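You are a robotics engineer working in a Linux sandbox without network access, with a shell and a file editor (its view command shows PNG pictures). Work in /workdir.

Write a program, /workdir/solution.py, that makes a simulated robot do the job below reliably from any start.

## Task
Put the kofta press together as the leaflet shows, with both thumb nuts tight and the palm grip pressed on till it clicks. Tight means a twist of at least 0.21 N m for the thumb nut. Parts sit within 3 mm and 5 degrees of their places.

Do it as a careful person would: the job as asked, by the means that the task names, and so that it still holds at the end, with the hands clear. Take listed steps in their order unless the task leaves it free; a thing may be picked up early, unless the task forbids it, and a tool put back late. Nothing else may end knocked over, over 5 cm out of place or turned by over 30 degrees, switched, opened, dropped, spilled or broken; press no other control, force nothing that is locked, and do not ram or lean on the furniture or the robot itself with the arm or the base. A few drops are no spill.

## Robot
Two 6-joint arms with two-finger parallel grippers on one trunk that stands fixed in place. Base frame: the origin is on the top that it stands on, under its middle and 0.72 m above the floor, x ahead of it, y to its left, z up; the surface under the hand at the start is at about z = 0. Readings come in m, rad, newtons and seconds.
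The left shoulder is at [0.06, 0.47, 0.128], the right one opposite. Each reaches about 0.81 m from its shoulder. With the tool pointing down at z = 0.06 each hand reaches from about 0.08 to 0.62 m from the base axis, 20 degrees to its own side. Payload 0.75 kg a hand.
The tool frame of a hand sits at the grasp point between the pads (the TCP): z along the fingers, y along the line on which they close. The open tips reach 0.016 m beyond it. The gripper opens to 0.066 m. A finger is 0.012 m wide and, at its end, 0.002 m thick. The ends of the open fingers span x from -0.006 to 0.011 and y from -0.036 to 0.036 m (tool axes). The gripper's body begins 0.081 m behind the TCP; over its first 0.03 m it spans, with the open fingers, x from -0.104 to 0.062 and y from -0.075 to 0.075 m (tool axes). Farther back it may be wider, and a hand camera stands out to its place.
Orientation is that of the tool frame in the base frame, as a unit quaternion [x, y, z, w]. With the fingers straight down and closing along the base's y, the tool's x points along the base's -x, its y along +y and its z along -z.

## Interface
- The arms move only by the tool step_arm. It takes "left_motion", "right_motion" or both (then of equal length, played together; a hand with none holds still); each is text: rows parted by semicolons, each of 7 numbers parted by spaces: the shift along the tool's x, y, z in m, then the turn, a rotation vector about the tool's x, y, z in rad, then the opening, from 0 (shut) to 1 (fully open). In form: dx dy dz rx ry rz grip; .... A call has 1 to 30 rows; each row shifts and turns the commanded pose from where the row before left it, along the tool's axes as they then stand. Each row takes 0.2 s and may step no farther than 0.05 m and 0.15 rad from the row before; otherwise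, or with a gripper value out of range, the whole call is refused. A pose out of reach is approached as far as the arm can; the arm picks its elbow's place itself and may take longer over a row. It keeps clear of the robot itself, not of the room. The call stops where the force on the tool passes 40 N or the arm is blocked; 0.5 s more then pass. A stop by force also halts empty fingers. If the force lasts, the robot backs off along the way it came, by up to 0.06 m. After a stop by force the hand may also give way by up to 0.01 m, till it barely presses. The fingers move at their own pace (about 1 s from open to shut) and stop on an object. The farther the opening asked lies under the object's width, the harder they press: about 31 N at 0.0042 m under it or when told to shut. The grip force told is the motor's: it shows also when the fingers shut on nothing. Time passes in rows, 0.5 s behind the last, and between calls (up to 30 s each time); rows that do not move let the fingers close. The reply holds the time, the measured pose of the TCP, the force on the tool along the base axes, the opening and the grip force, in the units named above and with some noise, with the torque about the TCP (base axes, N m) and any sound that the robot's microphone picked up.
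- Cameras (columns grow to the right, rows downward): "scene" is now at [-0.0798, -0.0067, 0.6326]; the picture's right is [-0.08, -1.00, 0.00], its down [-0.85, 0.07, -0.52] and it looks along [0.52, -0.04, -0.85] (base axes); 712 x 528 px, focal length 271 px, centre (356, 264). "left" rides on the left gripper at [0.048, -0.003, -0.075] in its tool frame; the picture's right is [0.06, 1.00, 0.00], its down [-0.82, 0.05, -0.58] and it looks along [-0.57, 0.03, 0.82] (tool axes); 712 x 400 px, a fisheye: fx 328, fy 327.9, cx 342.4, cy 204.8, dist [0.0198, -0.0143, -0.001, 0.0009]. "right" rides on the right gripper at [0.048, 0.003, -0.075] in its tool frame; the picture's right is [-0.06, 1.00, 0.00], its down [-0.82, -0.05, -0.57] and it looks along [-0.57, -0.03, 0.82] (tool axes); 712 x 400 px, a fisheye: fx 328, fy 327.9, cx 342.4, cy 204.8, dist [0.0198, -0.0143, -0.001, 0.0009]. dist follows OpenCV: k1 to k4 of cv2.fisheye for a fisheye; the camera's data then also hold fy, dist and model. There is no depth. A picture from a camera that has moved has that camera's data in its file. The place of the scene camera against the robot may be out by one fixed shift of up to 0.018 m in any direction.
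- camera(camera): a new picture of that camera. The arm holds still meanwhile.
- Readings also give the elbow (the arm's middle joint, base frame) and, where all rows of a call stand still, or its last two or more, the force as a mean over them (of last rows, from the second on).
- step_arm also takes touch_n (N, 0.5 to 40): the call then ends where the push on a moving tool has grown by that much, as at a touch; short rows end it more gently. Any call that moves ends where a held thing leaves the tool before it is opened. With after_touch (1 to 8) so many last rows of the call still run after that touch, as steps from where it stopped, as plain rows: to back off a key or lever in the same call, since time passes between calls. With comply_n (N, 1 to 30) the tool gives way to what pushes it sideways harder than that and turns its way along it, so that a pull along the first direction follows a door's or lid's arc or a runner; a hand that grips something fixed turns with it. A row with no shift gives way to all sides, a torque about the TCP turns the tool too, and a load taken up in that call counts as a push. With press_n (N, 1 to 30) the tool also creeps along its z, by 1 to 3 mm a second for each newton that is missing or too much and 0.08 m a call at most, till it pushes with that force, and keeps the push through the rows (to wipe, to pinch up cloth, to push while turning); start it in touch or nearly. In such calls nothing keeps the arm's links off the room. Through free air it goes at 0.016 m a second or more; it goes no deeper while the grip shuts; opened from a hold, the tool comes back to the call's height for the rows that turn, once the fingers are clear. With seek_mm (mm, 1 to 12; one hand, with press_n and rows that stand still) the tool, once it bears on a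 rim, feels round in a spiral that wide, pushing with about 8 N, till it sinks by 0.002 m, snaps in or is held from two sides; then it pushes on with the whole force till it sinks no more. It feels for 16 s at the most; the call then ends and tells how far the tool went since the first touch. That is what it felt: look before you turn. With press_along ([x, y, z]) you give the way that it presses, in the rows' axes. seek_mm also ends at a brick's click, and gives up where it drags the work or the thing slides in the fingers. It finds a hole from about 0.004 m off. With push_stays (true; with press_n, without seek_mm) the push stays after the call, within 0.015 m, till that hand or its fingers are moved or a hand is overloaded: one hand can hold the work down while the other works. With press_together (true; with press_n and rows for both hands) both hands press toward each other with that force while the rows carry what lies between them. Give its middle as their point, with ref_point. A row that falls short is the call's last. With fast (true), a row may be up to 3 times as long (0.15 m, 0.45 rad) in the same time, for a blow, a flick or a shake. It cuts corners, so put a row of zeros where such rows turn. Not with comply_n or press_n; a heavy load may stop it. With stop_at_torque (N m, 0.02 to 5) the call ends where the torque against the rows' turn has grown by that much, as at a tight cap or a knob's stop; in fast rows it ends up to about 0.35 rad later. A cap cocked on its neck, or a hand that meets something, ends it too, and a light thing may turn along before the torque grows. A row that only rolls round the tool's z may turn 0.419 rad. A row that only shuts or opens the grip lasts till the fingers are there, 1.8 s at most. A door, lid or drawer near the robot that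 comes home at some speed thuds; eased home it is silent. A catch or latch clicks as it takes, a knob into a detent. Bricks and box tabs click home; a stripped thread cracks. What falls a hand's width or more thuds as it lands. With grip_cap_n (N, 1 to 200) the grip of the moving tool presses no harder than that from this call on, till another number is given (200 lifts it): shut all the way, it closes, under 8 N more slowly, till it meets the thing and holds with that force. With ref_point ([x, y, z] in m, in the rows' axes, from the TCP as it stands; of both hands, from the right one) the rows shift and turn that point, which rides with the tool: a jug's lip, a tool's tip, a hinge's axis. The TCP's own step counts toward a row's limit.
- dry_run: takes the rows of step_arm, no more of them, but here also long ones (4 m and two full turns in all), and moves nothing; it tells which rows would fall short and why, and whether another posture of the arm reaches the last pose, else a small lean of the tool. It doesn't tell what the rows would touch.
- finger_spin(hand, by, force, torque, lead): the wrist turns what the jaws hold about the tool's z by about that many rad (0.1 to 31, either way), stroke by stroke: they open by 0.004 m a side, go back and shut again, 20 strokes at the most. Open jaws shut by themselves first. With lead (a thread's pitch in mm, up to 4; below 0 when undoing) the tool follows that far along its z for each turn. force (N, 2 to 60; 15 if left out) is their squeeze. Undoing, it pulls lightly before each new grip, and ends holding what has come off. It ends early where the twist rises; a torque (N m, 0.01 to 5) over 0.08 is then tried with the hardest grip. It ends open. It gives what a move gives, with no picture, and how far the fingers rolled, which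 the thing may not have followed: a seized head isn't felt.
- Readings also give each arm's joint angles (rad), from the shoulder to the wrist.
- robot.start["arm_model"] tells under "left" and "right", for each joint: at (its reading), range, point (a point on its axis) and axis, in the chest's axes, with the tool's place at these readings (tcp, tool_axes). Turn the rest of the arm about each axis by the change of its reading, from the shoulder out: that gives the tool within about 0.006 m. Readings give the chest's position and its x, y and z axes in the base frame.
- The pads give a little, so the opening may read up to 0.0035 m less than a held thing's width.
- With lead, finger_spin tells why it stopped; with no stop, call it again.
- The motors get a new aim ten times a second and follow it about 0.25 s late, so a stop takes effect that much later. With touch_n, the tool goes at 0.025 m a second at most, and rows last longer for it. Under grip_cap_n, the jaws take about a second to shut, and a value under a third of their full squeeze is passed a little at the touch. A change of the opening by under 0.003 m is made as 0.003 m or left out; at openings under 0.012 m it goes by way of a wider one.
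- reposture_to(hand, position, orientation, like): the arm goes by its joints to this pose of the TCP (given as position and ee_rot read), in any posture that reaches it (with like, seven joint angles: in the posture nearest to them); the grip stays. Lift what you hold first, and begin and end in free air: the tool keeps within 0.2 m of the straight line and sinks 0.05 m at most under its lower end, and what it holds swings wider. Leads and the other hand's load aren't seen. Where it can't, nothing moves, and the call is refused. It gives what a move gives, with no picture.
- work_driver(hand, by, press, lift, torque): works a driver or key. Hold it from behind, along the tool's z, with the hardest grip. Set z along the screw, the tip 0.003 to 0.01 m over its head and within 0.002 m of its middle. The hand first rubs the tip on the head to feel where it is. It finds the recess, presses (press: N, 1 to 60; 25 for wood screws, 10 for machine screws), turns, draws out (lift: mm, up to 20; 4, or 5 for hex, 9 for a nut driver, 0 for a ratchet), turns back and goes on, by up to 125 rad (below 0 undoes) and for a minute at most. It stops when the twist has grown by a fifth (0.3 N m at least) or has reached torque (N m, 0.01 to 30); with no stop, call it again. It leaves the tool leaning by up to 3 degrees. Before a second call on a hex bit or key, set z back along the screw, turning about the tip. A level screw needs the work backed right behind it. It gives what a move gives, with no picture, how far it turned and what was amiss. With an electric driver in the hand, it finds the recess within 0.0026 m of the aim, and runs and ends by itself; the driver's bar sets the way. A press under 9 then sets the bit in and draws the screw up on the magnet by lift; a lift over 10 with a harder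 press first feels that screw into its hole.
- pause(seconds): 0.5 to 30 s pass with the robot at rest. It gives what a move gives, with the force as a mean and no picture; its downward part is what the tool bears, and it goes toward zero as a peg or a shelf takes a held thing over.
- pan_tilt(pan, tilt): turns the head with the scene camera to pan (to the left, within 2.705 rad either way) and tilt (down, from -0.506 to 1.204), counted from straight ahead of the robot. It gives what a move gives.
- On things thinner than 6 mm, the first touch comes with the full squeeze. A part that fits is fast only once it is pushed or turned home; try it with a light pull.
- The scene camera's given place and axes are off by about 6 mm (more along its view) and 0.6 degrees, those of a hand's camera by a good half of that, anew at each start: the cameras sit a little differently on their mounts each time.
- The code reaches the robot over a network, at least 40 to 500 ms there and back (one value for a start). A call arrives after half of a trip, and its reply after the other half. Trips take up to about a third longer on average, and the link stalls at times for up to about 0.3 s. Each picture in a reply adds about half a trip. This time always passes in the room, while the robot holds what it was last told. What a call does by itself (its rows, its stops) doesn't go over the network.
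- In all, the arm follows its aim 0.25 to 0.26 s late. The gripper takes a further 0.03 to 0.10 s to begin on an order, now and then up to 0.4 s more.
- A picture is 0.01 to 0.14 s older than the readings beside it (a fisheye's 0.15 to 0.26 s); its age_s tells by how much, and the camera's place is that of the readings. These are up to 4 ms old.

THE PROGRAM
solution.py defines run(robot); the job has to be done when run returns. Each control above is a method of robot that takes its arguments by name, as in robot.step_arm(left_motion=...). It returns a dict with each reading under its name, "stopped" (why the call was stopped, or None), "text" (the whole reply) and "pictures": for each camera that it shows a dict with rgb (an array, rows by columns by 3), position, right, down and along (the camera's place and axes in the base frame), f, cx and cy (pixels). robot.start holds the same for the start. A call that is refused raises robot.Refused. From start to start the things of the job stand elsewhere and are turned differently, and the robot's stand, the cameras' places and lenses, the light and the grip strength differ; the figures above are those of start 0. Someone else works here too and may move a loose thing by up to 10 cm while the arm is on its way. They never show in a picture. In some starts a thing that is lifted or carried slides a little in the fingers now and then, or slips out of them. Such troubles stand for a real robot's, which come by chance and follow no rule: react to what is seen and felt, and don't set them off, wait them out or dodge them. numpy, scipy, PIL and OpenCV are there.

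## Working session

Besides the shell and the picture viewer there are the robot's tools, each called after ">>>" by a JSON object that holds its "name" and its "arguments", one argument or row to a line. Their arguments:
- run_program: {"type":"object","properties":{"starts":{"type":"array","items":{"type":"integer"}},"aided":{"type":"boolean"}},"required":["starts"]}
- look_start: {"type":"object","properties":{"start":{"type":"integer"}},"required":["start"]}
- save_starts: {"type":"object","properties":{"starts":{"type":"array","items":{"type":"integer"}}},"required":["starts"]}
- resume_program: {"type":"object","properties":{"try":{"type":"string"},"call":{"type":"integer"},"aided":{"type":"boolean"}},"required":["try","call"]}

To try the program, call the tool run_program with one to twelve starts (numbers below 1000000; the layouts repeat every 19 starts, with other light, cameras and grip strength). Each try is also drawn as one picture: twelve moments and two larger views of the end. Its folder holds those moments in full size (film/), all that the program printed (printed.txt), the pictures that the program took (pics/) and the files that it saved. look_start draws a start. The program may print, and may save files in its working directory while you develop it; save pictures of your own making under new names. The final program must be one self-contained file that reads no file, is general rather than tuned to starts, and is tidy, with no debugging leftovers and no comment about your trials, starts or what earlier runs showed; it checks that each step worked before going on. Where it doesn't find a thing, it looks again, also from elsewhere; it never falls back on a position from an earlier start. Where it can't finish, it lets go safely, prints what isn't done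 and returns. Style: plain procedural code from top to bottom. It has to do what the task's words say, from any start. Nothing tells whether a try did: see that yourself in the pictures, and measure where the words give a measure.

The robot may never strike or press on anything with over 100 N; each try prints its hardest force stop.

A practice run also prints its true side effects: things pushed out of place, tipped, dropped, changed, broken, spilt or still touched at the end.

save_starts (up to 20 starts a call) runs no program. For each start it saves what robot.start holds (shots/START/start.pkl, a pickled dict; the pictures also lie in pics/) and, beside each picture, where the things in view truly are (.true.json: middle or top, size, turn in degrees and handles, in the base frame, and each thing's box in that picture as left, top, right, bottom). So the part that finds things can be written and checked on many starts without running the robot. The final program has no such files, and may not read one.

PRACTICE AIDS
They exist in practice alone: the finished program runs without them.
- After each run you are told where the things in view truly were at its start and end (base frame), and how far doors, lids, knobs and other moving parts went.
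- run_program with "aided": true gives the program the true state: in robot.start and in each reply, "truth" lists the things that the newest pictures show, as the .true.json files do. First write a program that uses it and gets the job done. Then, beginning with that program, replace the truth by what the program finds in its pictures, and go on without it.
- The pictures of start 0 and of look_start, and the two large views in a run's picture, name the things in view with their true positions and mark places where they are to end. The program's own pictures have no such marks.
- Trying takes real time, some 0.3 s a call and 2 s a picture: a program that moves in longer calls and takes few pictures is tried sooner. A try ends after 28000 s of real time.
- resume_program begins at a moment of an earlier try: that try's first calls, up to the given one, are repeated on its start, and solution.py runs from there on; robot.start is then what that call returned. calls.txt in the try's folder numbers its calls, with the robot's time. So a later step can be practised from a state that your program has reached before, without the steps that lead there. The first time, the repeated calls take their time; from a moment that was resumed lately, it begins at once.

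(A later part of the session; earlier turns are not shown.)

```bash
cd /workdir && ls runs/027_start120 && head -12 runs/027_start120/printed.txt | cut -c1-200 && wc -l runs/027_start120/calls.txt && cat src/e_motion.py src/f_paths.py
```

```text
calls.txt
film
film.png
pics
printed.txt
solution.py
Trouble: the cup is not between the fingers
Trouble: the left arm was stopped on its way: stopped in row 30 (left hand): the arm was blocked; the commanded pose is now the measured one
Trouble: the left arm was stopped on its way: out of reach
Trouble: the left arm was stopped on its way: out of reach
Trouble: the left arm was stopped on its way: out of reach
Trouble: the left arm was stopped on its way: out of reach
Trouble: the left arm was stopped on its way: out of reach
Trouble: the left arm was stopped on its way: out of reach
Trouble: the left arm was stopped on its way: out of reach
Trouble: the left arm was stopped on its way: out of reach
Trouble: the left arm was stopped on its way: out of reach
Trouble: the left arm was stopped on its way: out of reach
365 runs/027_start120/calls.txt
# ---------------------------------------------------------------- moving

FRICTION = np.array([2.5, 10.5, 5, 2, 2.5, 2.5]) / 1000  # how far each joint trails its aim, in rad


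def start_estimate():
    W.x, W.P, W.slot, W.things = np.zeros(0), np.zeros((0, 0)), {}, {}
    W.fitted = []  # the parts that sit in the press for good
    W.unknown_height = ROD_TOP  # how high the things that haven't been made out yet may stand
    new_unknown("scene", np.r_[[12 * MM] * 3, [0.7 * DEG] * 3])
    for hand in SIDE:
        new_unknown(hand, ARM_SPREAD)
        new_unknown(hand + " wobble", WOBBLE_SPREAD)
        new_unknown(hand + " mount", MOUNT_SPREAD)


def begin_step():
    W.clicked = False
    W.failed = []  # the grasps that have failed at this step
    W.mirages = []  # where a part only seemed to be
    W.inverted = []  # the parts that a very close look has shown to be upside down


def begin(robot):
    W.robot = robot
    begin_step()
    W.arm = {hand: SimpleNamespace(read=None, bias=np.zeros(3), trim=np.zeros(6), grip=FULL_OPENING, held=None)
             for hand in SIDE}
    start_estimate()
    note(robot.start)
    for hand, arm in W.arm.items():
        arm.aim, arm.goal = arm.read, joints(hand, arm.read)


def note(reply):
    """Takes in the readings of a reply. An arm's wobble is forgotten bit by bit as it moves."""
    for hand, arm in W.arm.items():
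        read = shift(*(reply[hand + "_position"] - arm.bias))
        read[:3, :3] = Rotation.from_quat(reply[hand + "_ee_rot"]).as_matrix()
        if arm.read is not None:
            way = np.linalg.norm((read - arm.read)[:3, 3]) + 0.15 * np.linalg.norm(rotation_between(arm.read, read))
            keep, i = np.exp(-way / 0.25), W.slot[hand + " wobble"]
            W.x[i] *= keep
            W.P[i] *= keep
            W.P[:, i] *= keep
            loosen(hand + " wobble", WOBBLE_SPREAD * np.sqrt(1 - keep ** 2))
        arm.read, arm.opening = read, reply[hand + "_grip_width"]
        arm.force, arm.squeeze = np.array(reply[hand + "_force"]), reply[hand + "_grasp_force"]
        arm.twist = reply[hand + "_torque"][2]
    W.clicked |= bool(re.search("heard:.*(snap|click)", reply["text"]))
    return reply


def send(hand, aims, pace=0.035, swing=0.13, rest=1, **options):
    """Leads the aim of a hand through the given poses, then lets it rest. Returns why it was stopped, or None."""
    arm, poses = W.arm[hand], []
    for start, aim in zip([arm.aim] + aims, aims):
        spin = rotation_between(start, aim)
        way = max(np.linalg.norm(aim[:3, 3] - start[:3, 3]) / pace, np.linalg.norm(spin) / swing)
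        count = max(1, int(np.ceil(way)))
        poses += [blend(start, aim, (k + 1) / count) for k in range(count)]
    poses += (poses[-1:] or [arm.aim]) * rest
    for first in range(0, len(poses), 30):
        rows = []
        for pose in poses[first:first + 30]:
            step = inverse(arm.aim) @ pose
            row = [*step[:3, 3], *rotation_between(np.eye(4), step), min(1.0, arm.grip / FULL_OPENING)]
            rows.append(" ".join(f"{value:.6f}" for value in row))
            arm.aim = pose
        reply = note(W.robot.step_arm(**{hand + "_motion": "; ".join(rows)}, **options))
        if reply["stopped"] or "out of reach" in reply["text"]:
            arm.aim, arm.goal = arm.read, joints(hand, arm.read)
            return reply["stopped"] or "out of reach"
    return None


def set_grip(hand, opening, squeeze=200):
    W.arm[hand].grip = opening
    send(hand, [], rest=2, grip_cap_n=squeeze)


def roll(hand, angle, swing=0.35, **options):
    """Rolls the tool about its own axis, clockwise as the wrist sees it."""
    arm = W.arm[hand]
    stopped = send(hand, [arm.aim @ turn("z", angle * k / 3) for k in (1, 2, 3)], swing=swing, **options)
    arm.goal = joints(hand, arm.read)
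    return stopped


def miss_of(hand, goal):
    """The shift and turn that the tool lacks to be at goal."""
    T = tool_pose(hand)
    return np.r_[goal[:3, 3] - T[:3, 3], rotation_between(T, goal)]


def steer(hand, goal, pace=0.01, learn=0.45, **options):
    """Moves the tool straight to a true pose and returns the miss.

    Each joint is aimed past its goal by its friction, and by a trim that is learnt from the misses in free air.
    """
    arm = W.arm[hand]
    start, end = arm.goal if not learn else joints(hand, arm.read), joints(hand, as_read(hand, goal))
    lead = arm.trim + FRICTION * np.clip((end - start) / 0.002, -1, 1)
    first = blend(links(hand, start + lead)[2], links(hand, end + lead)[2], 0.1)
    is_long = np.linalg.norm(first[:3, 3] - links(hand, end + lead)[2][:3, 3]) > pace
    stopped = send(hand, [first] * int(is_long) + [links(hand, end + lead)[2]], pace, **options)
    if stopped:
        raise Trouble(f"the {hand} arm was stopped: {stopped}")
    arm.goal = end
    arm.trim = (arm.trim + learn * (end - joints(hand, arm.read)).clip(-0.012, 0.012)).clip(-0.03, 0.03)
    return miss_of(hand, goal)


def relax(hand):
    """Aims the arm at where it is, so that it presses on nothing."""
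    arm = W.arm[hand]
    arm.goal = joints(hand, arm.read)
    send(hand, [links(hand, arm.goal + arm.trim)[2]], rest=0)


# ---------------------------------------------------------------- keeping clear

# Balls (x, y, z, radius) that fill a finger, y counted from its pad, and the rest of the hand.
FINGER_BALLS = np.array([(x, y, z, r) for xs, y, z, r in (
    ((0.5, 7.5), 1, 14.5, 1.5), ((-1, 4, 8), 2.7, 8, 2.7), ((-3, 8.5), 5, 0, 4), ((-5, 2, 9), 7.5, -9, 5.5),
    ((-7, 9), 10.5, -19, 7.5), ((-9, 10), 13.5, -31, 9.5), ((-13, 13), 18, -45, 13), ((-13, 13), 22, -62, 16))
    for x in xs]) * MM
BODY_BALLS = np.array(
    [(x, y, -94, 15) for x in (-10, 10) for y in range(-62, 63, 20)] + [(48, 0, -78, 19), (38, 0, -100, 18)]
    + [(-82, 0, -117, 30), (-50, 0, -125, 22), (-15, 0, -120, 32), (-8, 0, -160, 34), (0, 0, -200, 36)]) * MM
HEAD_PIECES = [tube(55, 0, 0, 25, x=10), block(110, 110, 560, 700, x=-70)] + [
    tube(35, 0, z, z + 150, x=-0.2 * z) for z in range(0, 600, 150)]
FOOT_PIECES = [tube(115, 0, 0, 30), tube(80, 0, 0, 160)]
POLE_BALLS = np.array([(5, 0, 0, 64)] + [(-0.27 * z, 0, z, 32) for z in range(40, 400, 25)]) * MM
FOOT_BALLS = np.array([(90 * np.cos(k / 4), 90 * np.sin(k / 4), 5, 20) for k in range(25)]
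                      + [(0, 0, 20, 80), (0, 0, 90, 65), (-150, 0, 20, 75)]) * MM


def reachable(hand, T, slack=0.0):
    """The joint angles for T if the arm works well there, or no more than slack from where it does; else None."""
    q = joints(hand, T)
    return q if (q > EASY_RANGE[:, 0] - slack).all() and (q < EASY_RANGE[:, 1] + slack).all() else None


def part_balls(kind):
    balls = []
    for piece in SHAPES[kind]:
        r = max(piece.half.min(), 5 * MM)
        if piece.profile is None:
            xs, ys = (np.linspace(r - h, h - r, int(h / r) + 1) for h in piece.half[:2])
            spots = np.array(list(itertools.product(xs, ys)))
        else:
            r = min(r, 8 * MM)
            angles = np.arange(10 if piece.half[0] > 1.5 * r else 1) * np.pi / 5
            spots = np.c_[np.cos(angles), np.sin(angles)] * (piece.half[0] - r) * (len(angles) > 1)
        reach = max(0.0, piece.half[2] - r)
        for z in np.linspace(-reach, reach, int(reach / r) + 2):
            balls += [(*(piece.centre + (x, y, z)), r) for x, y in spots]
    return np.array(balls)


def carried(balls, T):
    return np.c_[apply(T, balls[:, :3]), balls[:, 3]]


def hand_balls(opening, load=None):
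    """The balls that fill the hand, and the part that it holds (load: its name), in the tool frame."""
    finger = FINGER_BALLS + [0, opening / 2, 0, 0]
    parts = [carried(part_balls(W.things[load].kind), local_pose(load, W.x))] if load else []
    return np.vstack([finger, finger * [1, -1, 1, 1], BODY_BALLS] + parts)


def arm_balls(hand, q, balls):
    elbow, wrist, tool = links(hand, q)
    forearm = np.c_[np.linspace(elbow[:3, 3], wrist[:3, 3], 7), np.full(7, 0.038)]
    return np.vstack([carried(balls, tool), forearm])


def obstacles(without=()):
    """The poses and kinds of all things that are not in a hand."""
    return [(pose_of(name), thing.kind) for name, thing in W.things.items()
            if name not in without and thing.holder not in SIDE]


def gaps(balls, things):
    """How far each ball is from the nearest of the things (a tenth of a metre at most)."""
    out = np.full(balls.shape[:-1], 0.1)
    for T, kind in things:
        local = apply(inverse(T), balls[..., :3])
        for piece in SHAPES[kind]:
            near = ((local - piece.centre) ** 2).sum(-1) < (np.linalg.norm(piece.half) + 0.08) ** 2
            if near.any():
                out[near] = np.minimum(out[near], piece_distance(piece, local[near]) - balls[..., 3][near])
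    return out


def fixed_gaps(balls):
    """How far each ball is from the head's pole and the arms' feet."""
    feet = [piece_distance(piece, balls[..., :3] - shoulder(hand) * [1, 1, 0])
            for hand in SIDE for piece in FOOT_PIECES]
    return np.min(feet + [piece_distance(piece, balls[..., :3]) for piece in HEAD_PIECES], 0) - balls[..., 3]


def room(hand, qs, balls, things):
    """The free room round the arm at each of the joint angles qs."""
    balls = np.array([arm_balls(hand, q, balls) for q in qs])
    over_unknown = balls[..., 2] - balls[..., 3] - W.unknown_height
    return np.min([gaps(balls, things), fixed_gaps(balls) - 0.01, over_unknown + 0.005], 0).min(1)


def other_hand(hand):
    return "left" if hand == "right" else "right"


def outward(hand, point):
    """The direction, seen from above, from a shoulder to a point."""
    return np.arctan2(point[1] - shoulder(hand)[1], point[0] - shoulder(hand)[0])


def joint_path(stops):
    path = []
    for a, b in zip(stops, stops[1:]):
        count = int(np.abs((b - a) * [0.55, 0.55, 0.5, 0.25, 0.25, 0.2]).max() / 0.02) + 1
        path += list(np.linspace(a, b, count + 1)[1:])
    return path


def follow(hand, path):
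    """Leads an arm through true postures, and learns its trim from how it ends."""
    arm = W.arm[hand]
    limits = (EASY_RANGE + [-0.11, 0.11]).T
    qs = [joints(hand, arm.read)] + [joints(hand, as_read(hand, links(hand, q)[2])).clip(*limits) for q in path]
    leads = [FRICTION * np.clip((b - a) / 0.002, -1, 1) for a, b in zip(qs, qs[1:])]
    stopped = send(hand, [links(hand, q + lead + arm.trim / 2)[2] for q, lead in zip(qs[1:], leads)], rest=2)
    if stopped:
        raise Trouble(f"the {hand} arm was stopped on its way: {stopped}")
    arm.goal = qs[-1]
    arm.trim = arm.trim / 2 + 0.7 * (arm.goal - joints(hand, arm.read)).clip(-0.015, 0.015)


def travel(hand, goal):
    """Takes the tool through free air to the true pose goal."""
    arm, things = W.arm[hand], obstacles()
    balls = hand_balls(max(arm.opening, arm.grip), arm.held)
    start, end = joints(hand, tool_pose(hand)), joints(hand, goal)
    ends = [links(hand, q)[2] for q in (start, end)]
    ends_room = room(hand, [start, end], balls, things)

    def raised(T):
        inward = unit((shoulder(hand) - T[:3, 3]) * [1, 1, 0])
        return [[]] + [[joints(hand, moved(T, inward * back + UP * up)).clip(*(EASY_RANGE + [-0.08, 0.08]).T)]
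                       for up in (0.04, 0.09, 0.15, 0.22, 0.3) for back in (0.0, 0.05, 0.12, 0.2)]

    def is_clear(stops, margin):
        path = joint_path(stops)
        spots = np.array([links(hand, q)[2][:3, 3] for q in path])
        needed = np.min([np.minimum(margin, free - 2 * MM + 0.2 * np.linalg.norm(spots - T[:3, 3], axis=1))
                         for T, free in zip(ends, ends_room)], 0)
        return all((room(hand, path[k::3], balls, things) > needed[k::3]).all() for k in range(min(3, len(path))))

    routes = sorted(([start, *a, *b, end] for a in raised(ends[0]) for b in raised(ends[1])),
                    key=lambda stops: np.abs(np.diff(stops, axis=0)[:, :3]).sum() + 0.1 * len(stops))
    for margin in (0.045, 0.025, 0.012, 0.004):
        legs = {}
        for stops in routes:
            for a, b in zip(stops, stops[1:]):
                key = a.tobytes() + b.tobytes()
                if key not in legs:
                    legs[key] = is_clear([a, b], margin)
                if not legs[key]:
                    break
            else:
                return follow(hand, joint_path(stops))
    raise Trouble(f"no free way for the {hand} arm")


def park(hand):
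    spot = shift(0.27, 0.56 * SIDE[hand], 0.34)
    if np.linalg.norm(tool_pose(hand)[:3, 3] - spot[:3, 3]) > 0.04:
        travel(hand, spot @ pointing(outward(hand, spot[:3, 3]), 10 * DEG))


def looking_at(hand, point, distance, yaw, tilt):
    """The tool pose that shows a point just above the middle of the hand camera's picture."""
    T = pointing(yaw, tilt)
    return moved(T, point - apply(T @ nominal_mount(hand), [0, -0.12 * distance, distance]))


def visit(hands, point, distances, angles, without=()):
    """Takes a picture of a point from the first free viewpoint among the angles (yaw, tilt). None if there is none."""
    for (yaw, tilt), hand, distance in itertools.product(angles, hands, distances):
        T = looking_at(hand, point, distance, outward(hand, point) + yaw * DEG, tilt * DEG)
        q, eye = reachable(hand, T), (T @ nominal_mount(hand))[:3, 3]
        if q is not None and room(hand, [q], hand_balls(FULL_OPENING), obstacles())[0] > 0.04 and (
                not hidden(eye, point[None], solids(without))[0]):
            park(other_hand(hand))
            W.arm[hand].grip = FULL_OPENING
            travel(hand, T)
            return picture(hand)
    return None
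```

View /workdir/runs/027_start120/film.png

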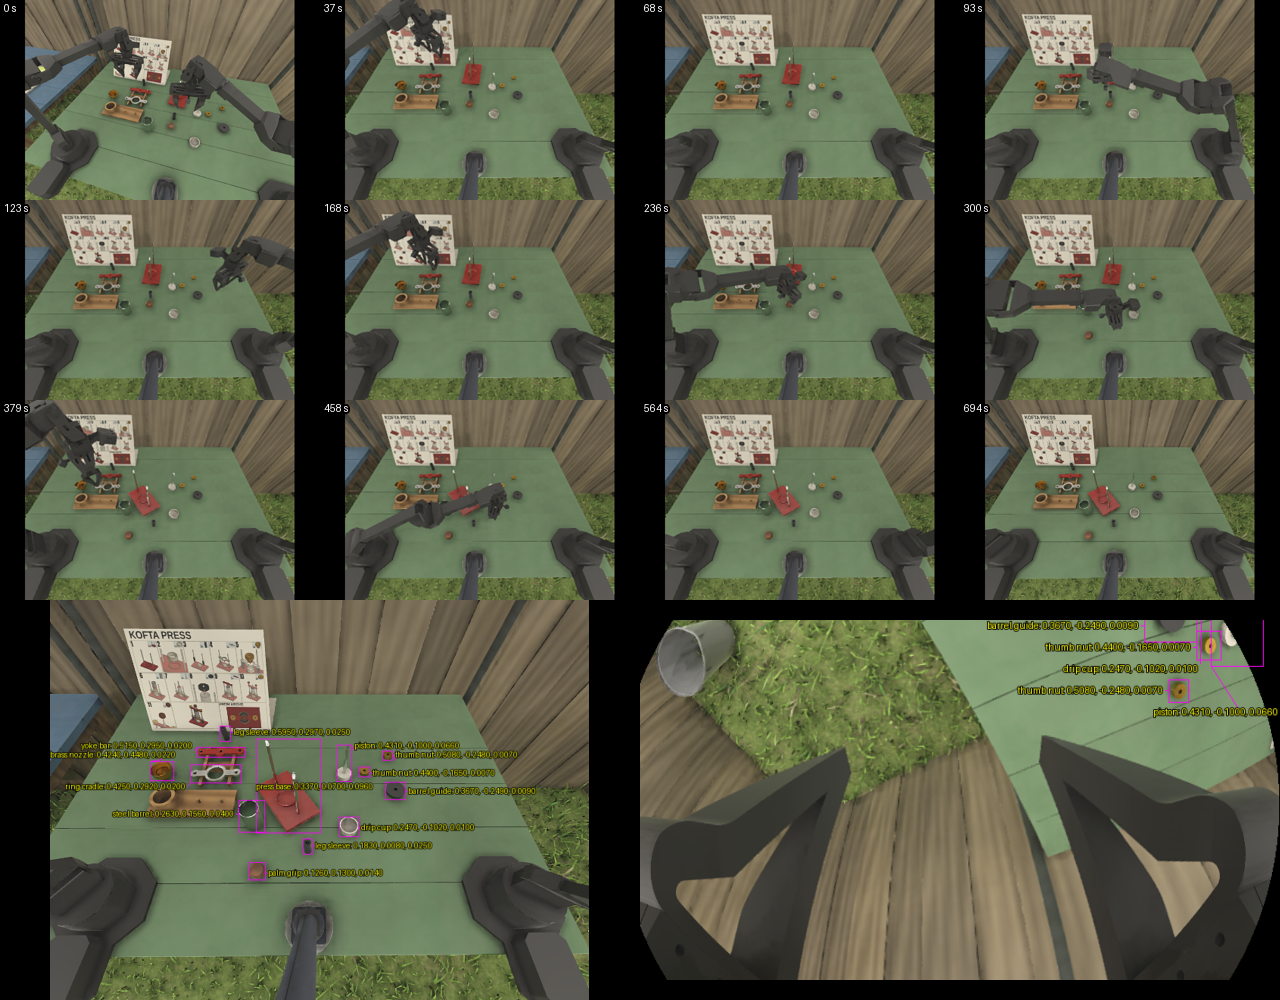

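```bash
cd /workdir && sed -n '1,3p' runs/027_start120/calls.txt | cut -c1-250; echo; sed -n '235,300p' runs/027_start120/calls.txt | cut -c1-150; ls runs/027_start120/pics | tail -20
```

```text
1 1.4 s pan_tilt
2 7.8 s step_arm
3 14.8 s step_arm

235 534.1 s step_arm
236 535.1 s step_arm
237 536.1 s step_arm
238 537.5 s step_arm
239 538.7 s step_arm
240 539.6 s step_arm
241 540.7 s step_arm
242 542.0 s step_arm
243 543.0 s step_arm
244 544.1 s step_arm
245 545.2 s step_arm
246 546.2 s step_arm
247 547.6 s step_arm
248 548.7 s step_arm
249 549.8 s step_arm
250 550.9 s step_arm
251 552.2 s step_arm
252 553.2 s step_arm
253 554.2 s step_arm
254 555.4 s step_arm
255 556.4 s step_arm
256 557.4 s step_arm
257 558.7 s step_arm
258 559.7 s step_arm
259 560.7 s step_arm
260 561.8 s step_arm
261 562.8 s step_arm
262 563.8 s step_arm
263 565.1 s step_arm
264 566.4 s step_arm
265 567.4 s step_arm
266 568.5 s step_arm
267 569.7 s step_arm
268 570.7 s step_arm
269 571.8 s step_arm
270 572.9 s step_arm
271 573.9 s step_arm
272 574.9 s step_arm
273 576.3 s step_arm
274 577.3 s step_arm
275 578.3 s step_arm
276 579.6 s step_arm
277 580.7 s step_arm
278 581.6 s step_arm
279 583.0 s step_arm
280 584.3 s step_arm
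281 585.3 s step_arm
282 586.6 s step_arm
283 587.5 s step_arm
284 588.5 s step_arm
285 589.8 s step_arm
286 590.9 s step_arm
287 592.0 s step_arm
288 592.9 s step_arm
289 594.4 s step_arm
290 595.7 s step_arm
291 596.7 s step_arm
292 598.5 s step_arm
293 599.6 s step_arm
294 600.7 s step_arm
295 601.7 s step_arm
296 602.9 s step_arm
297 604.2 s step_arm
298 605.1 s step_arm
299 606.8 s step_arm
300 607.8 s step_arm
126_left.json
126_left.png
129_left.json
129_left.png
135_left.json
135_left.png
138_left.json
138_left.png
143_left.json
143_left.png
146_left.json
146_left.png
181_left.json
181_left.png
187_right.json
187_right.png
194_left.json
194_left.png
197_left.json
197_left.png
```

```bash
cd /workdir && cat src/a_geometry.py src/m_job.py dev.py; cat resume.py | head -40
```

```text
"""Assembles the kofta press.

The program keeps one Gaussian estimate of the arms' errors, the cameras' mounts and the places of all
things, and sharpens it by fitting the things' edges in each picture. Every part is then picked, measured
in the hand, and set down along a path that was checked against that estimate.
"""
import itertools
import re
from types import SimpleNamespace

import cv2
import numpy as np
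from scipy.spatial.transform import Rotation

MM = 0.001
DEG = np.pi / 180
UP = np.array([0.0, 0.0, 1.0])
SIDE = {"left": 1, "right": -1}
W = SimpleNamespace()  # all that is known about the robot and the table


class Trouble(Exception):
    """A step did not work out."""


# ---------------------------------------------------------------- poses (4 x 4 matrices)

def shift(x=0.0, y=0.0, z=0.0):
    T = np.eye(4)
    T[:3, 3] = x, y, z
    return T


def twist(v):
    """The pose with the shift v[:3] and the rotation vector v[3:]."""
    T = shift(*v[:3])
    T[:3, :3] = cv2.Rodrigues(np.array(v[3:], float))[0]
    return T


def turn(axis, angle):
    i, j = {"x": (1, 2), "y": (2, 0), "z": (0, 1)}[axis]
    T = np.eye(4)
    T[i, i] = T[j, j] = np.cos(angle)
    T[j, i] = np.sin(angle)
    T[i, j] = -T[j, i]
    return T


def inverse(T):
    return np.linalg.inv(T)


def apply(T, points):
    return np.asarray(points, float) @ T[:3, :3].T + T[:3, 3]


def unit(v):
    return v / (np.linalg.norm(v, axis=-1, keepdims=True) + 1e-12)


def rotation_between(A, B):
    """The rotation vector, in the base frame, that turns pose A into pose B."""
    return Rotation.from_matrix(B[:3, :3] @ A[:3, :3].T).as_rotvec()


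def moved(T, by, rotation=(0.0, 0.0, 0.0)):
    """T shifted, and turned about its own origin, along the axes of the base frame."""
    out = twist([0, 0, 0, *rotation]) @ T
    out[:3, 3] = T[:3, 3] + by
    return out


def blend(A, B, share):
    return moved(A, (B[:3, 3] - A[:3, 3]) * share, rotation_between(A, B) * share)


def heading(T):
    return np.arctan2(T[1, 0], T[0, 0])


def lean(T):
    return np.arccos(np.clip(T[2, 2], -1, 1))


def wrap(angle):
    return (angle + np.pi) % (2 * np.pi) - np.pi


def pointing(yaw, tilt=0.0):
    """A tool pointing down, its camera looking toward yaw, then tilted so that the fingers reach that way."""
    return turn("z", yaw) @ turn("y", np.pi - tilt)




# ---------------------------------------------------------------- the job

def calibrate(hand):
    """Learns the errors of an arm by looking at the base and the things round it from several sides."""
    seen = 0
    for yaw, tilt in ((0, 10), (45, 10), (-45, 10), (0, 35)):
        view = visit([hand], pose_of("base")[:3, 3] + UP * 0.05, (0.34, 0.4, 0.46),
                     [(yaw, tilt + more) for more in (0, 10, 20)], W.things)
        if view:
            fit_fingers(view)
            if (fit_thing(view, "base", 0.55) or 0) >= 0.55:
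                fit_near_things(view)
                seen += 1
    if seen < 2:
        raise Trouble(f"the {hand} hand doesn't see the base")


def survey():
    """Finds all things with the head, calibrates the arms on them, and checks each part from close by."""
    start_estimate()
    note(W.robot.pan_tilt(pan=0.0, tilt=1.0))
    view = scene_view()
    W.table = table_top(view)
    find_leaflet(view)
    clearest = find(view, "base")
    if clearest <= ROUGH:
        raise Trouble("the base can't be found")
    review(view, NAMES[1:])
    W.unknown_height = 0.085 if "piston" in W.things else 0.135
    for hand in SIDE:
        calibrate(hand)
    if (fit_thing(scene_view(), "base") or 0) < clearest - 0.2:
        raise Trouble("the base was moved")
    for name in sorted(PARTS, key=lambda name: centre_of(name)[1] if name in W.things else 1.0):
        locate(name)
    W.unknown_height = 0.0


def push_on(name, place):
    """Takes hold of a part that has stuck on its way into its place, and pushes it on."""
    plan = plan_carry(name, [place])
    if not plan:
        raise Trouble(f"no hand can push the {name} on")
    take_hold(plan[1], name, plan[2])
    look(plan[1])
    set_down(plan[1], [place])


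def carry(name, places):
    """Takes a part to one of the places, or to the table if no one grasp serves for taking and fitting it."""
    plan, kind = plan_carry(name, places), W.things[name].kind
    if not plan and kind in ("sleeve", "barrel") and is_on_side(pose_of(name)):  # both ends are alike
        put(name, turned_over(kind, pose_of(name)), spread_of(2, 0.3, 0.1, 2))
        plan = plan_carry(name, places)
    move_on(name, (*plan[1:], places) if plan else plan_relay(name, places))


def assemble(name):
    """Brings a part to its place, and sees that it sits there."""
    for attempt in range(6):
        bring_base()
        if not is_seated(name):
            locate(name)
        if is_seated(name, (3 + 0.4 * attempt) * MM):
            kind = W.things[name].kind
            W.fitted += [name] * (kind not in ("nut", "grip"))
            seat = shift(W.things[name].anchor[0, 3], 0, PLACES[kind][0] * MM)
            return put(name, seat, spread_of(1, 1, 0.5, 0.5), "base")
        T, places = pose_of(name), places_on_base(name)
        entered = [place for place in places if is_guided(T, place)]
        if entered:
            push_on(name, min(entered, key=lambda place: np.linalg.norm(rotation_between(goal_of(place), T))))
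        else:
            carry(name, places)
    raise Trouble(f"the {name} isn't in its place")


def click_grip():
    """Presses on the top of the palm grip with shut fingers, till it clicks."""
    def touch(hand, yaw, tilt):
        top = apply(pose_of("grip"), UP * 27 * MM)
        return shift(*top) @ pointing(outward(hand, top) + yaw, tilt) @ TIP

    assemble("grip")
    if W.clicked:
        return
    ways = [cheapest(hand, [(2 * tilt, lowering(touch(hand, yaw, tilt), HOVER), (hand, yaw, tilt))
                            for yaw in YAWS for tilt in TILTS[:4]], 0, obstacles(["grip"])) for hand in SIDE]
    way = min(ways, key=lambda way: way[0])[1]
    if way is None:
        raise Trouble("no hand can press on the palm grip")
    hand = way[0]
    park(other_hand(hand))
    W.arm[hand].grip = FULL_OPENING
    travel(hand, moved(touch(*way), UP * HOVER))
    look(hand, "grip")
    set_grip(hand, 0)
    for up in (20, 10, 6):
        steer(hand, moved(touch(*way), UP * up * MM))
    push_down(hand, moved(touch(*way), -UP * 10 * MM), 80 * MM, 35, till_click=True)
    relax(hand)
    rise(hand, HOVER)
    if not W.clicked:
        raise Trouble("the palm grip hasn't clicked")


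def succeeds(step, *arguments, tries=8):
    """Tries a step several times, getting clear in between and avoiding the grasps that have failed."""
    for _ in range(tries):
        W.grasp = None
        try:
            step(*arguments)
            return True
        except (Trouble, W.robot.Refused) as trouble:
            print(f"Trouble: {trouble}")
            if step is not recover:
                W.failed += [W.grasp] if W.grasp else []
                succeeds(recover, tries=6)
    return False


def run(robot):
    begin(robot)
    steps = [("finding the parts", survey)] + [(f"fitting the {name}", assemble, name) for name in PARTS[:-1]]
    steps += [("tightening the nuts", fasten), ("pressing on the palm grip", click_grip)]
    while steps and succeeds(*steps[0][1:]):
        del steps[0]
        begin_step()
    for hand in SIDE:
        succeeds(park, hand, tries=2)
    print("Not done: " + ", ".join(step[0] for step in steps) if steps else "The press is assembled.")


# ================================================================ dev harness (not part of the solution)
import pickle, time, traceback, os
DROPS=0
KIND={'press base':'base','drip cup':'cup','leg sleeve':'sleeve','ring cradle':'cradle','brass nozzle':'nozzle','steel barrel':'barrel','piston':'piston','barrel guide':'guide','yoke bar':'yoke','thumb nut':'nut','palm grip':'grip','wooden rest':'rest','drying board':'board','leaflet':'leaflet'}
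D=SimpleNamespace(lines=[],n=0,calls=0,truth=None,depth=0,t0=time.time(),view=None,fits=[],shots=[],cpu=time.process_time())
np.set_printoptions(precision=1,suppress=True,linewidth=200)
def log(*a):
    flush_view()
    D.lines.append(f"{D.calls:4d} "+' '*D.depth+' '.join(str(x) for x in a))
def m6(v): return np.r_[np.asarray(v[:3])/MM,np.asarray(v[3:])/DEG]
def flush_view():
    if D.view is None: return
    v,D.view=D.view,None
    D.lines.append(f"{D.calls:4d} "+' '*D.depth+f"pic {D.n} {v.camera} "+' '.join(D.fits))
    im=v.image.clip(0,255).astype(np.uint8)[:,:,::-1].copy()
    for n in v.tried:
        if n not in W.things: continue
        T=pose_of(n); e=thing_edges(v,W.things[n].kind,T,solids([n]))
        if len(e[0])==0: continue
        px,nr,_=project_edges(v,inverse(eye_pose(v,W.x))@T,e); off,w=match_edges(v,px,nr,e[4],1.2)
        for p,o,ww in zip(px,off,w): cv2.circle(im,tuple(int(round(c*16)) for c in p),10,(255,255,0) if ww>0.5 and abs(o)<1.2 else (255,0,255),-1,cv2.LINE_AA,4)
    cv2.putText(im,str(D.n),(5,15),0,0.5,(0,255,255)); cv2.imwrite(f'o{D.n:03d}.jpg',im)
class Spy:
    def __init__(s,r): s.r=r; s.start=r.start; s.Refused=r.Refused; D.truth=r.start.get('truth')
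    def __getattr__(s,k):
        def f(**a):
            flush_view()
            dropped=False
            if k=='step_arm' and D.dropping:
                key=D.dropping+'_motion'; rows=a[key].split('; '); n=int(D.rng.uniform(0.1,0.9)*len(rows))
                wide=min(1,(W.arm[D.dropping].opening+0.006)/FULL_OPENING)
                a[key]='; '.join(rows[:n]+[x.rsplit(' ',1)[0]+f' {wide:.3f}' for x in rows[n:n+3]]); D.dropping=None; dropped=True
            r=getattr(s.r,k)(**a); D.calls+=1
            if dropped: r=dict(r,stopped='TEST DROP'); log('TEST DROP at',np.round(r[key[:-7]+'_position'],3))
            if k=='camera':
                D.n+=1; D.truth=r.get('truth')
                D.shots.append(dict(n=D.n,camera=a['camera'],pic={q:(cv2.imencode('.png',z)[1] if q=='rgb' else z) for q,z in r['pictures'][a['camera']].items()},truth=D.truth,state=state()))
            else:
                extra=[l for l in r['text'].split('\n') if not l.startswith(('clock','left_','right_','chest','head','left joints','right joints','stops so far'))]
                if extra or r['stopped']: log('>>',k,extra)
            return r
        return f
def state():
    import copy
    return copy.deepcopy({k:(v.astype(np.float64) if k=='P' else v) for k,v in vars(W).items() if k not in('robot','reply')})
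def vs_truth(n):
    if not D.truth: return ''
    k=W.things[n].kind; T=pose_of(n)
    ts=[t for t in D.truth if KIND.get(t['name'])==k]
    if not ts: return ''
    c=apply(T,[0,0,HALF[k]*MM]); t=min(ts,key=lambda t:np.linalg.norm(c-t['centre']))
    return ' e%s t%.0f/%s'%(str(np.rint((c-t['centre'])/MM).astype(int)).replace('  ',' '),lean(T)/DEG,t['tilt'])
HALF=dict(base=96.5,cup=10,sleeve=25,cradle=4,nozzle=22,barrel=40,piston=66,guide=8.5,yoke=4,nut=7,grip=13.5,rest=8,board=22,leaflet=132)
def wrap_fn(name,before=None,after=None):
    if name not in globals(): return
    f=globals()[name]
    def g(*a,**k):
        if before: log(before(*a,**k)); D.depth+=1
        try: r=f(*a,**k)
        except Trouble as e:
            if before: log('TROUBLE',e)
            raise
        finally:
            if before: D.depth-=1
        if after:
            t=after(r,*a,**k)
            if t: log(t)
        return r
    globals()[name]=g
def _pic(r,*a,**k): D.view=r; r.tried=[]; D.fits=[]
def _fit(r,v,n,*a,**k):
    if r is not None and D.view is v:
        v.tried.append(n); D.fits.append(f"{n}:{r:.2f}"+vs_truth(n)+(' L'+str(m6(W.x[W.slot[n]])) if W.things[n].holder else '')+';')
def ang(T): return f"tilt {np.degrees(np.arccos(np.clip(-T[2,2],-1,1))):.0f}"
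def _best(r,v,n,gs,*a,**k):
    D.inside=False
    if D.view is v and gs:
        if n in W.things and (r or n!='base'): _fit(r,v,n)
        elif n not in W.things: D.fits.append(n+':none;')
_bf=best_fit
def best_fit(*a,**k):
    D.inside=True
    return _bf(*a,**k)
D.inside=False
wrap_fn('picture',after=_pic); wrap_fn('fit_thing',after=lambda *a,**k:None if D.inside else _fit(*a,**k)); wrap_fn('best_fit',after=_best)
wrap_fn('is_mistaken',after=lambda r,v,n,s:f'MISTAKEN {n} {s:.2f}' if r else '')
wrap_fn('tighten',after=lambda r,n:f"tight {n} {r}")
wrap_fn('roll',after=lambda r,h,a,**k:f"roll {a:.2f} twist {W.arm[h].twist} {bool(r)}")
wrap_fn('send',after=lambda r,h,a,*x,**k:f"twist {W.arm[h].twist} F {W.arm[h].force} {W.arm[h].opening/MM:.1f}" if k.get('rest')==3 else '')
wrap_fn('plan_tow',after=lambda r:f"TOW {r[0]} {len(r[1])} {r[2]} {r[4]}")
wrap_fn('steer',after=lambda r,h,g,*a,**k:f"steer z={g[2,3]/MM:.1f} miss {m6(r)} trim {np.rint(W.arm[h].trim/MM).astype(int)} F {np.rint(W.arm[h].force).astype(int)}")
wrap_fn('set_grip',after=lambda r,h,o,*a,**k:f"grip {o/MM:.0f} -> {W.arm[h].opening/MM:.1f} {W.arm[h].squeeze}N")
wrap_fn('travel',after=lambda r,h,g,*a,**k:f"travel {h} {g[:3,3]/MM} {ang(g)} miss {m6(miss_of(h,g))[:3]}")
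wrap_fn('pick',before=lambda h,n,hold,*a:f"PICK {n} {h} {ang(hold)} q={joints(h,pose_of(n)@hold)} cpu {time.process_time()-D.cpu:.0f} real {time.time()-D.t0:.0f}")
for _n in ('set_down','survey','calibrate','drag','tighten','run_down','push_on','click_grip','give_up','recover','assemble','put_aside','locate','review_table','sweep_for','locate_base','lower','let_go','shove'):
    wrap_fn(_n,before=(lambda n:lambda *a,**k:n.upper()+' '+' '.join(x for x in a if isinstance(x,str)))(_n))
D.dropping=None; D.drops=[]
_follow=follow
def follow(hand,path):
    arm=W.arm[hand]
    if arm.held in D.drops: D.drops.remove(arm.held); D.dropping=hand
    return _follow(hand,path)
_run=run
def run(robot):
    D.rng=np.random.default_rng(int(abs(robot.start['left_position'][0]*1e4)+abs(robot.start['right_position'][1]*1e7)))
    if DROPS: D.drops=[str(x) for x in D.rng.choice(PARTS,DROPS,replace=False)]; log('DROPS',D.drops)
    try: _run(Spy(robot))
    except Exception: log(traceback.format_exc()); print(traceback.format_exc()[-90:])
    finally:
        log('END cpu',time.process_time()-D.cpu,'real',time.time()-D.t0)
        print('cpu',round(time.process_time()-D.cpu)); open('log.txt','w').write('\n'.join(D.lines)+'\n'); pickle.dump(D.shots,open('shots.pkl','wb'))
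"""resume.py run pic file : builds solution.py that restores the state of that picture and runs file's body()"""
import sys,glob,pickle,base64,zlib,lib
src=''.join(open(f).read() for f in sorted(glob.glob('/workdir/src/[a-z]_*.py')))
s=lib.shots(sys.argv[1])[int(sys.argv[2])-1]['state']
s['P']=s['P'].astype('float64')
blob=base64.b64encode(zlib.compress(pickle.dumps(s))).decode()
src+=f'''
import pickle,base64,zlib
def run(robot):
    vars(W).update(pickle.loads(zlib.decompress(base64.b64decode("{blob}")))); W.robot=robot; W.reply=robot.start
    body()
'''+open(sys.argv[3]).read()+open('/workdir/dev.py').read()
open('/workdir/solution.py','w').write(src)
line=[l for l in open(glob.glob(f'/workdir/runs/{sys.argv[1]}*/log.txt')[0]) if f' pic {sys.argv[2]} ' in l][0]
print('call',line.split()[0])
```

```bash
cd /workdir && sed -n '190,236p' runs/027_start120/calls.txt | tr '\n' ';'; echo; cat src/b_shapes.py | sed -n 1,70p; cat runs/027_start120/pics/197_left.json; grep -n "def recover" -A32 src/*.py | cut -d- -f3- | cut -c1-130
```

```text
190 484.9 s step_arm;191 486.0 s step_arm;192 486.9 s step_arm;193 487.9 s step_arm;194 489.3 s step_arm;195 490.4 s step_arm;196 491.4 s step_arm;197 492.7 s step_arm;198 493.7 s step_arm;199 494.6 s step_arm;200 495.8 s step_arm;201 496.8 s step_arm;202 497.7 s step_arm;203 498.9 s step_arm;204 499.9 s step_arm;205 500.9 s step_arm;206 501.9 s step_arm;207 502.9 s step_arm;208 504.1 s step_arm;209 505.2 s step_arm;210 506.4 s step_arm;211 507.4 s step_arm;212 508.3 s step_arm;213 509.6 s step_arm;214 510.6 s step_arm;215 511.6 s step_arm;216 512.9 s step_arm;217 513.9 s step_arm;218 514.9 s step_arm;219 516.2 s step_arm;220 517.5 s step_arm;221 518.6 s step_arm;222 519.7 s step_arm;223 520.7 s step_arm;224 521.7 s step_arm;225 523.1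 s step_arm;226 524.1 s step_arm;227 525.1 s step_arm;228 526.3 s step_arm;229 527.4 s step_arm;230 528.4 s step_arm;231 529.4 s step_arm;232 530.7 s step_arm;233 531.9 s step_arm;234 532.8 s step_arm;235 534.1 s step_arm;236 535.1 s step_arm;
# ---------------------------------------------------------------- the things (sizes in mm)

ROD_X, ROD_TOP = 62 * MM, 193 * MM
ANY, RED = (0, 0, 0), (-0.8, 0.8, 0)  # how the colour changes across a piece's outline, going out


def lathe(profile, x=0.0, soft=(), telling=(), sides=1.0):
    """A turned piece: (radius, height) corners, up the outside and down the inside.

    The corners numbered in soft show in a picture only where they are part of the outline; those in telling count
    extra, for they tell which way up the piece is. sides is the worth of the straight outlines, low on polished steel.
    """
    profile = np.array(profile, float) * MM
    low, high = profile[:, 1].min(), profile[:, 1].max()
    return SimpleNamespace(profile=profile, centre=np.array([x * MM, 0, (low + high) / 2]), edge=ANY, sides=sides,
                           half=np.array([profile[:, 0].max()] * 2 + [(high - low) / 2]), soft=soft, telling=telling)


def tube(outer, inner, low, high, **more):
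    return lathe([(outer, low), (outer, high), (inner, high), (inner, low)], **more)


def block(length, width, low, high, x=0.0, edge=ANY, ends=True):
    return SimpleNamespace(profile=None, centre=np.array([x, 0, (low + high) / 2]) * MM, edge=edge, ends=ends,
                           half=np.array([length, width, high - low]) * MM / 2, sides=1.0)


def bar(ring, bore):
    """The cradle and the yoke: a ring with two arms that end in eyes for the rods."""
    def eye(outer, inner, x):
        return lathe([(outer, 0), (outer, 8), (inner + 1.15, 8), (inner, 6.85), (inner, 0)], x, soft=(1, 2))

    reach = np.sqrt(ring ** 2 - 10.4 ** 2)
    return [eye(ring, bore, 0)] + [piece for s in (-1, 1) for piece in (
        eye(13, 4.6, s * ROD_X / MM), block(54.2 - reach, 20.8, 0, 8, x=s * (54.2 + reach) / 2, ends=False))]


SHAPES = {
    "base": [block(179.2, 109.2, 3.4, 15.4, edge=RED), lathe([(31, 16), (31, 22), (28, 22), (26, 16)], soft=(0, 3))] + [
        piece for s in (-1, 1) for piece in (
            tube(3.95, 0, 16, 175, x=s * ROD_X / MM, soft=(0, 1), sides=0.15),
            tube(3.85, 0, 175, 193, x=s * ROD_X / MM, soft=(0, 1), sides=2))],
    "cup": [lathe([(23, 0), (25, 1.7), (25, 20), (22.15, 20), (22.15, 3), (0, 3), (0, 0)], soft=(0, 1, 4))],
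    "sleeve": [lathe([(9.9, 0), (9.9, 50), (5.7, 50), (4.6, 48.9), (4.6, 0)], soft=(1, 3))],
    "cradle": bar(31.5, 23.7),
    "nozzle": [lathe([(11.1, 0), (24.2, 25.6), (24.2, 28.1), (29.6, 28.1), (29.6, 44.1), (28.1, 44.1), (25.8, 38.7),
                      (25.8, 32), (18.5, 32), (6, 0)], soft=(1, 2, 6, 7, 9))],
    "barrel": [tube(25.5, 23.7, 0, 80, sides=0.4)],
    "piston": [lathe([(21.2, 0), (22.7, 2.3), (22.7, 15.4), (0, 15.4), (0, 0)], soft=(0, 1)),
               tube(5, 0, 15.4, 120, soft=(0,), sides=0.3),
               lathe([(3.5, 120), (3.5, 128.8), (2.2, 132), (0, 132), (0, 120)], soft=(0, 1))],
    "guide": [lathe([(20.3, 0), (22.3, 2.4), (22.3, 7), (28, 7), (28, 17), (5.3, 17), (5.3, 1.5), (7.2, 0)],
                    soft=(1, 2, 6), telling=(7,))],
    "yoke": bar(18, 5.45),
    "nut": [lathe([(8, 0), (8, 4), (15.15, 4), (15.15, 14), (4, 14), (4, 1.6), (5.6, 0)],
                  soft=(5, 6), telling=(1, 4, 5, 6))],
    "grip": [lathe([(11.5, 0), (18.6, 8.2), (18.8, 18.5), (15.9, 24.6), (12.2, 26.6), (0, 27),
                    (0, 11), (4.8, 11), (4.8, 0)], soft=(1, 2, 4, 7), telling=(3, 8))],
    "board": [block(239, 89.6, 0, 11.6), tube(33, 24.4, 12, 44, x=-70.8)],
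    "rest": [block(9.6, 155.6, 0, 15.8, x=s * 43) for s in (-1, 1)] + [block(76, 39.6, 0, 5.7, ends=False)],
    "leaflet": [block(2, 420, 0, 282)],
}


def piece_edges(piece, eye, gap):
    """Points on the edges of a piece as seen from eye: tangents, outward ways, is outline, colour change, worth."""
    eye = eye - piece.centre * [1, 0, 0]
    lines = []

    def straight(a, b, out, outline):
{"position": [0.2368, -0.1412, 0.1104], "right": [-0.976, 0.2167, 0.0229], "down": [0.1885, 0.7874, 0.5869], "along": [0.1091, 0.5772, -0.8093], "f": 328.0, "cx": 342.4, "cy": 204.8, "fy": 327.9, "dist": [0.0198, -0.0143, -0.001, 0.0009], "model": "fisheye", "age_s": 0.175}src/j_skills.py:254:def recover():
    """Gets both hands empty and clear after a step has gone wrong, and looks what has changed."""
    slipped = []
    for hand, arm in W.arm.items():
        relax(hand)
        if arm.held:
            set_grip(hand, 0)
            if abs(arm.opening - width_of(W.things[arm.held].kind)) > 6 * MM:
                slipped.append(arm.held)
                del W.things[arm.held]
                arm.held = None
            elif arm.tries < 3:
                arm.tries += 1
                put_aside(hand)
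            else:
                give_up(hand)
        if arm.grip == 0:
            set_grip(hand, min(FULL_OPENING, arm.opening + 12 * MM))
        if tool_pose(hand)[2, 3] < 0.26:
            rise(hand, 0.04)
    for name in slipped:
        find_on_base(locate_base(), name)
    if "base" in W.things:
        review_table()
```

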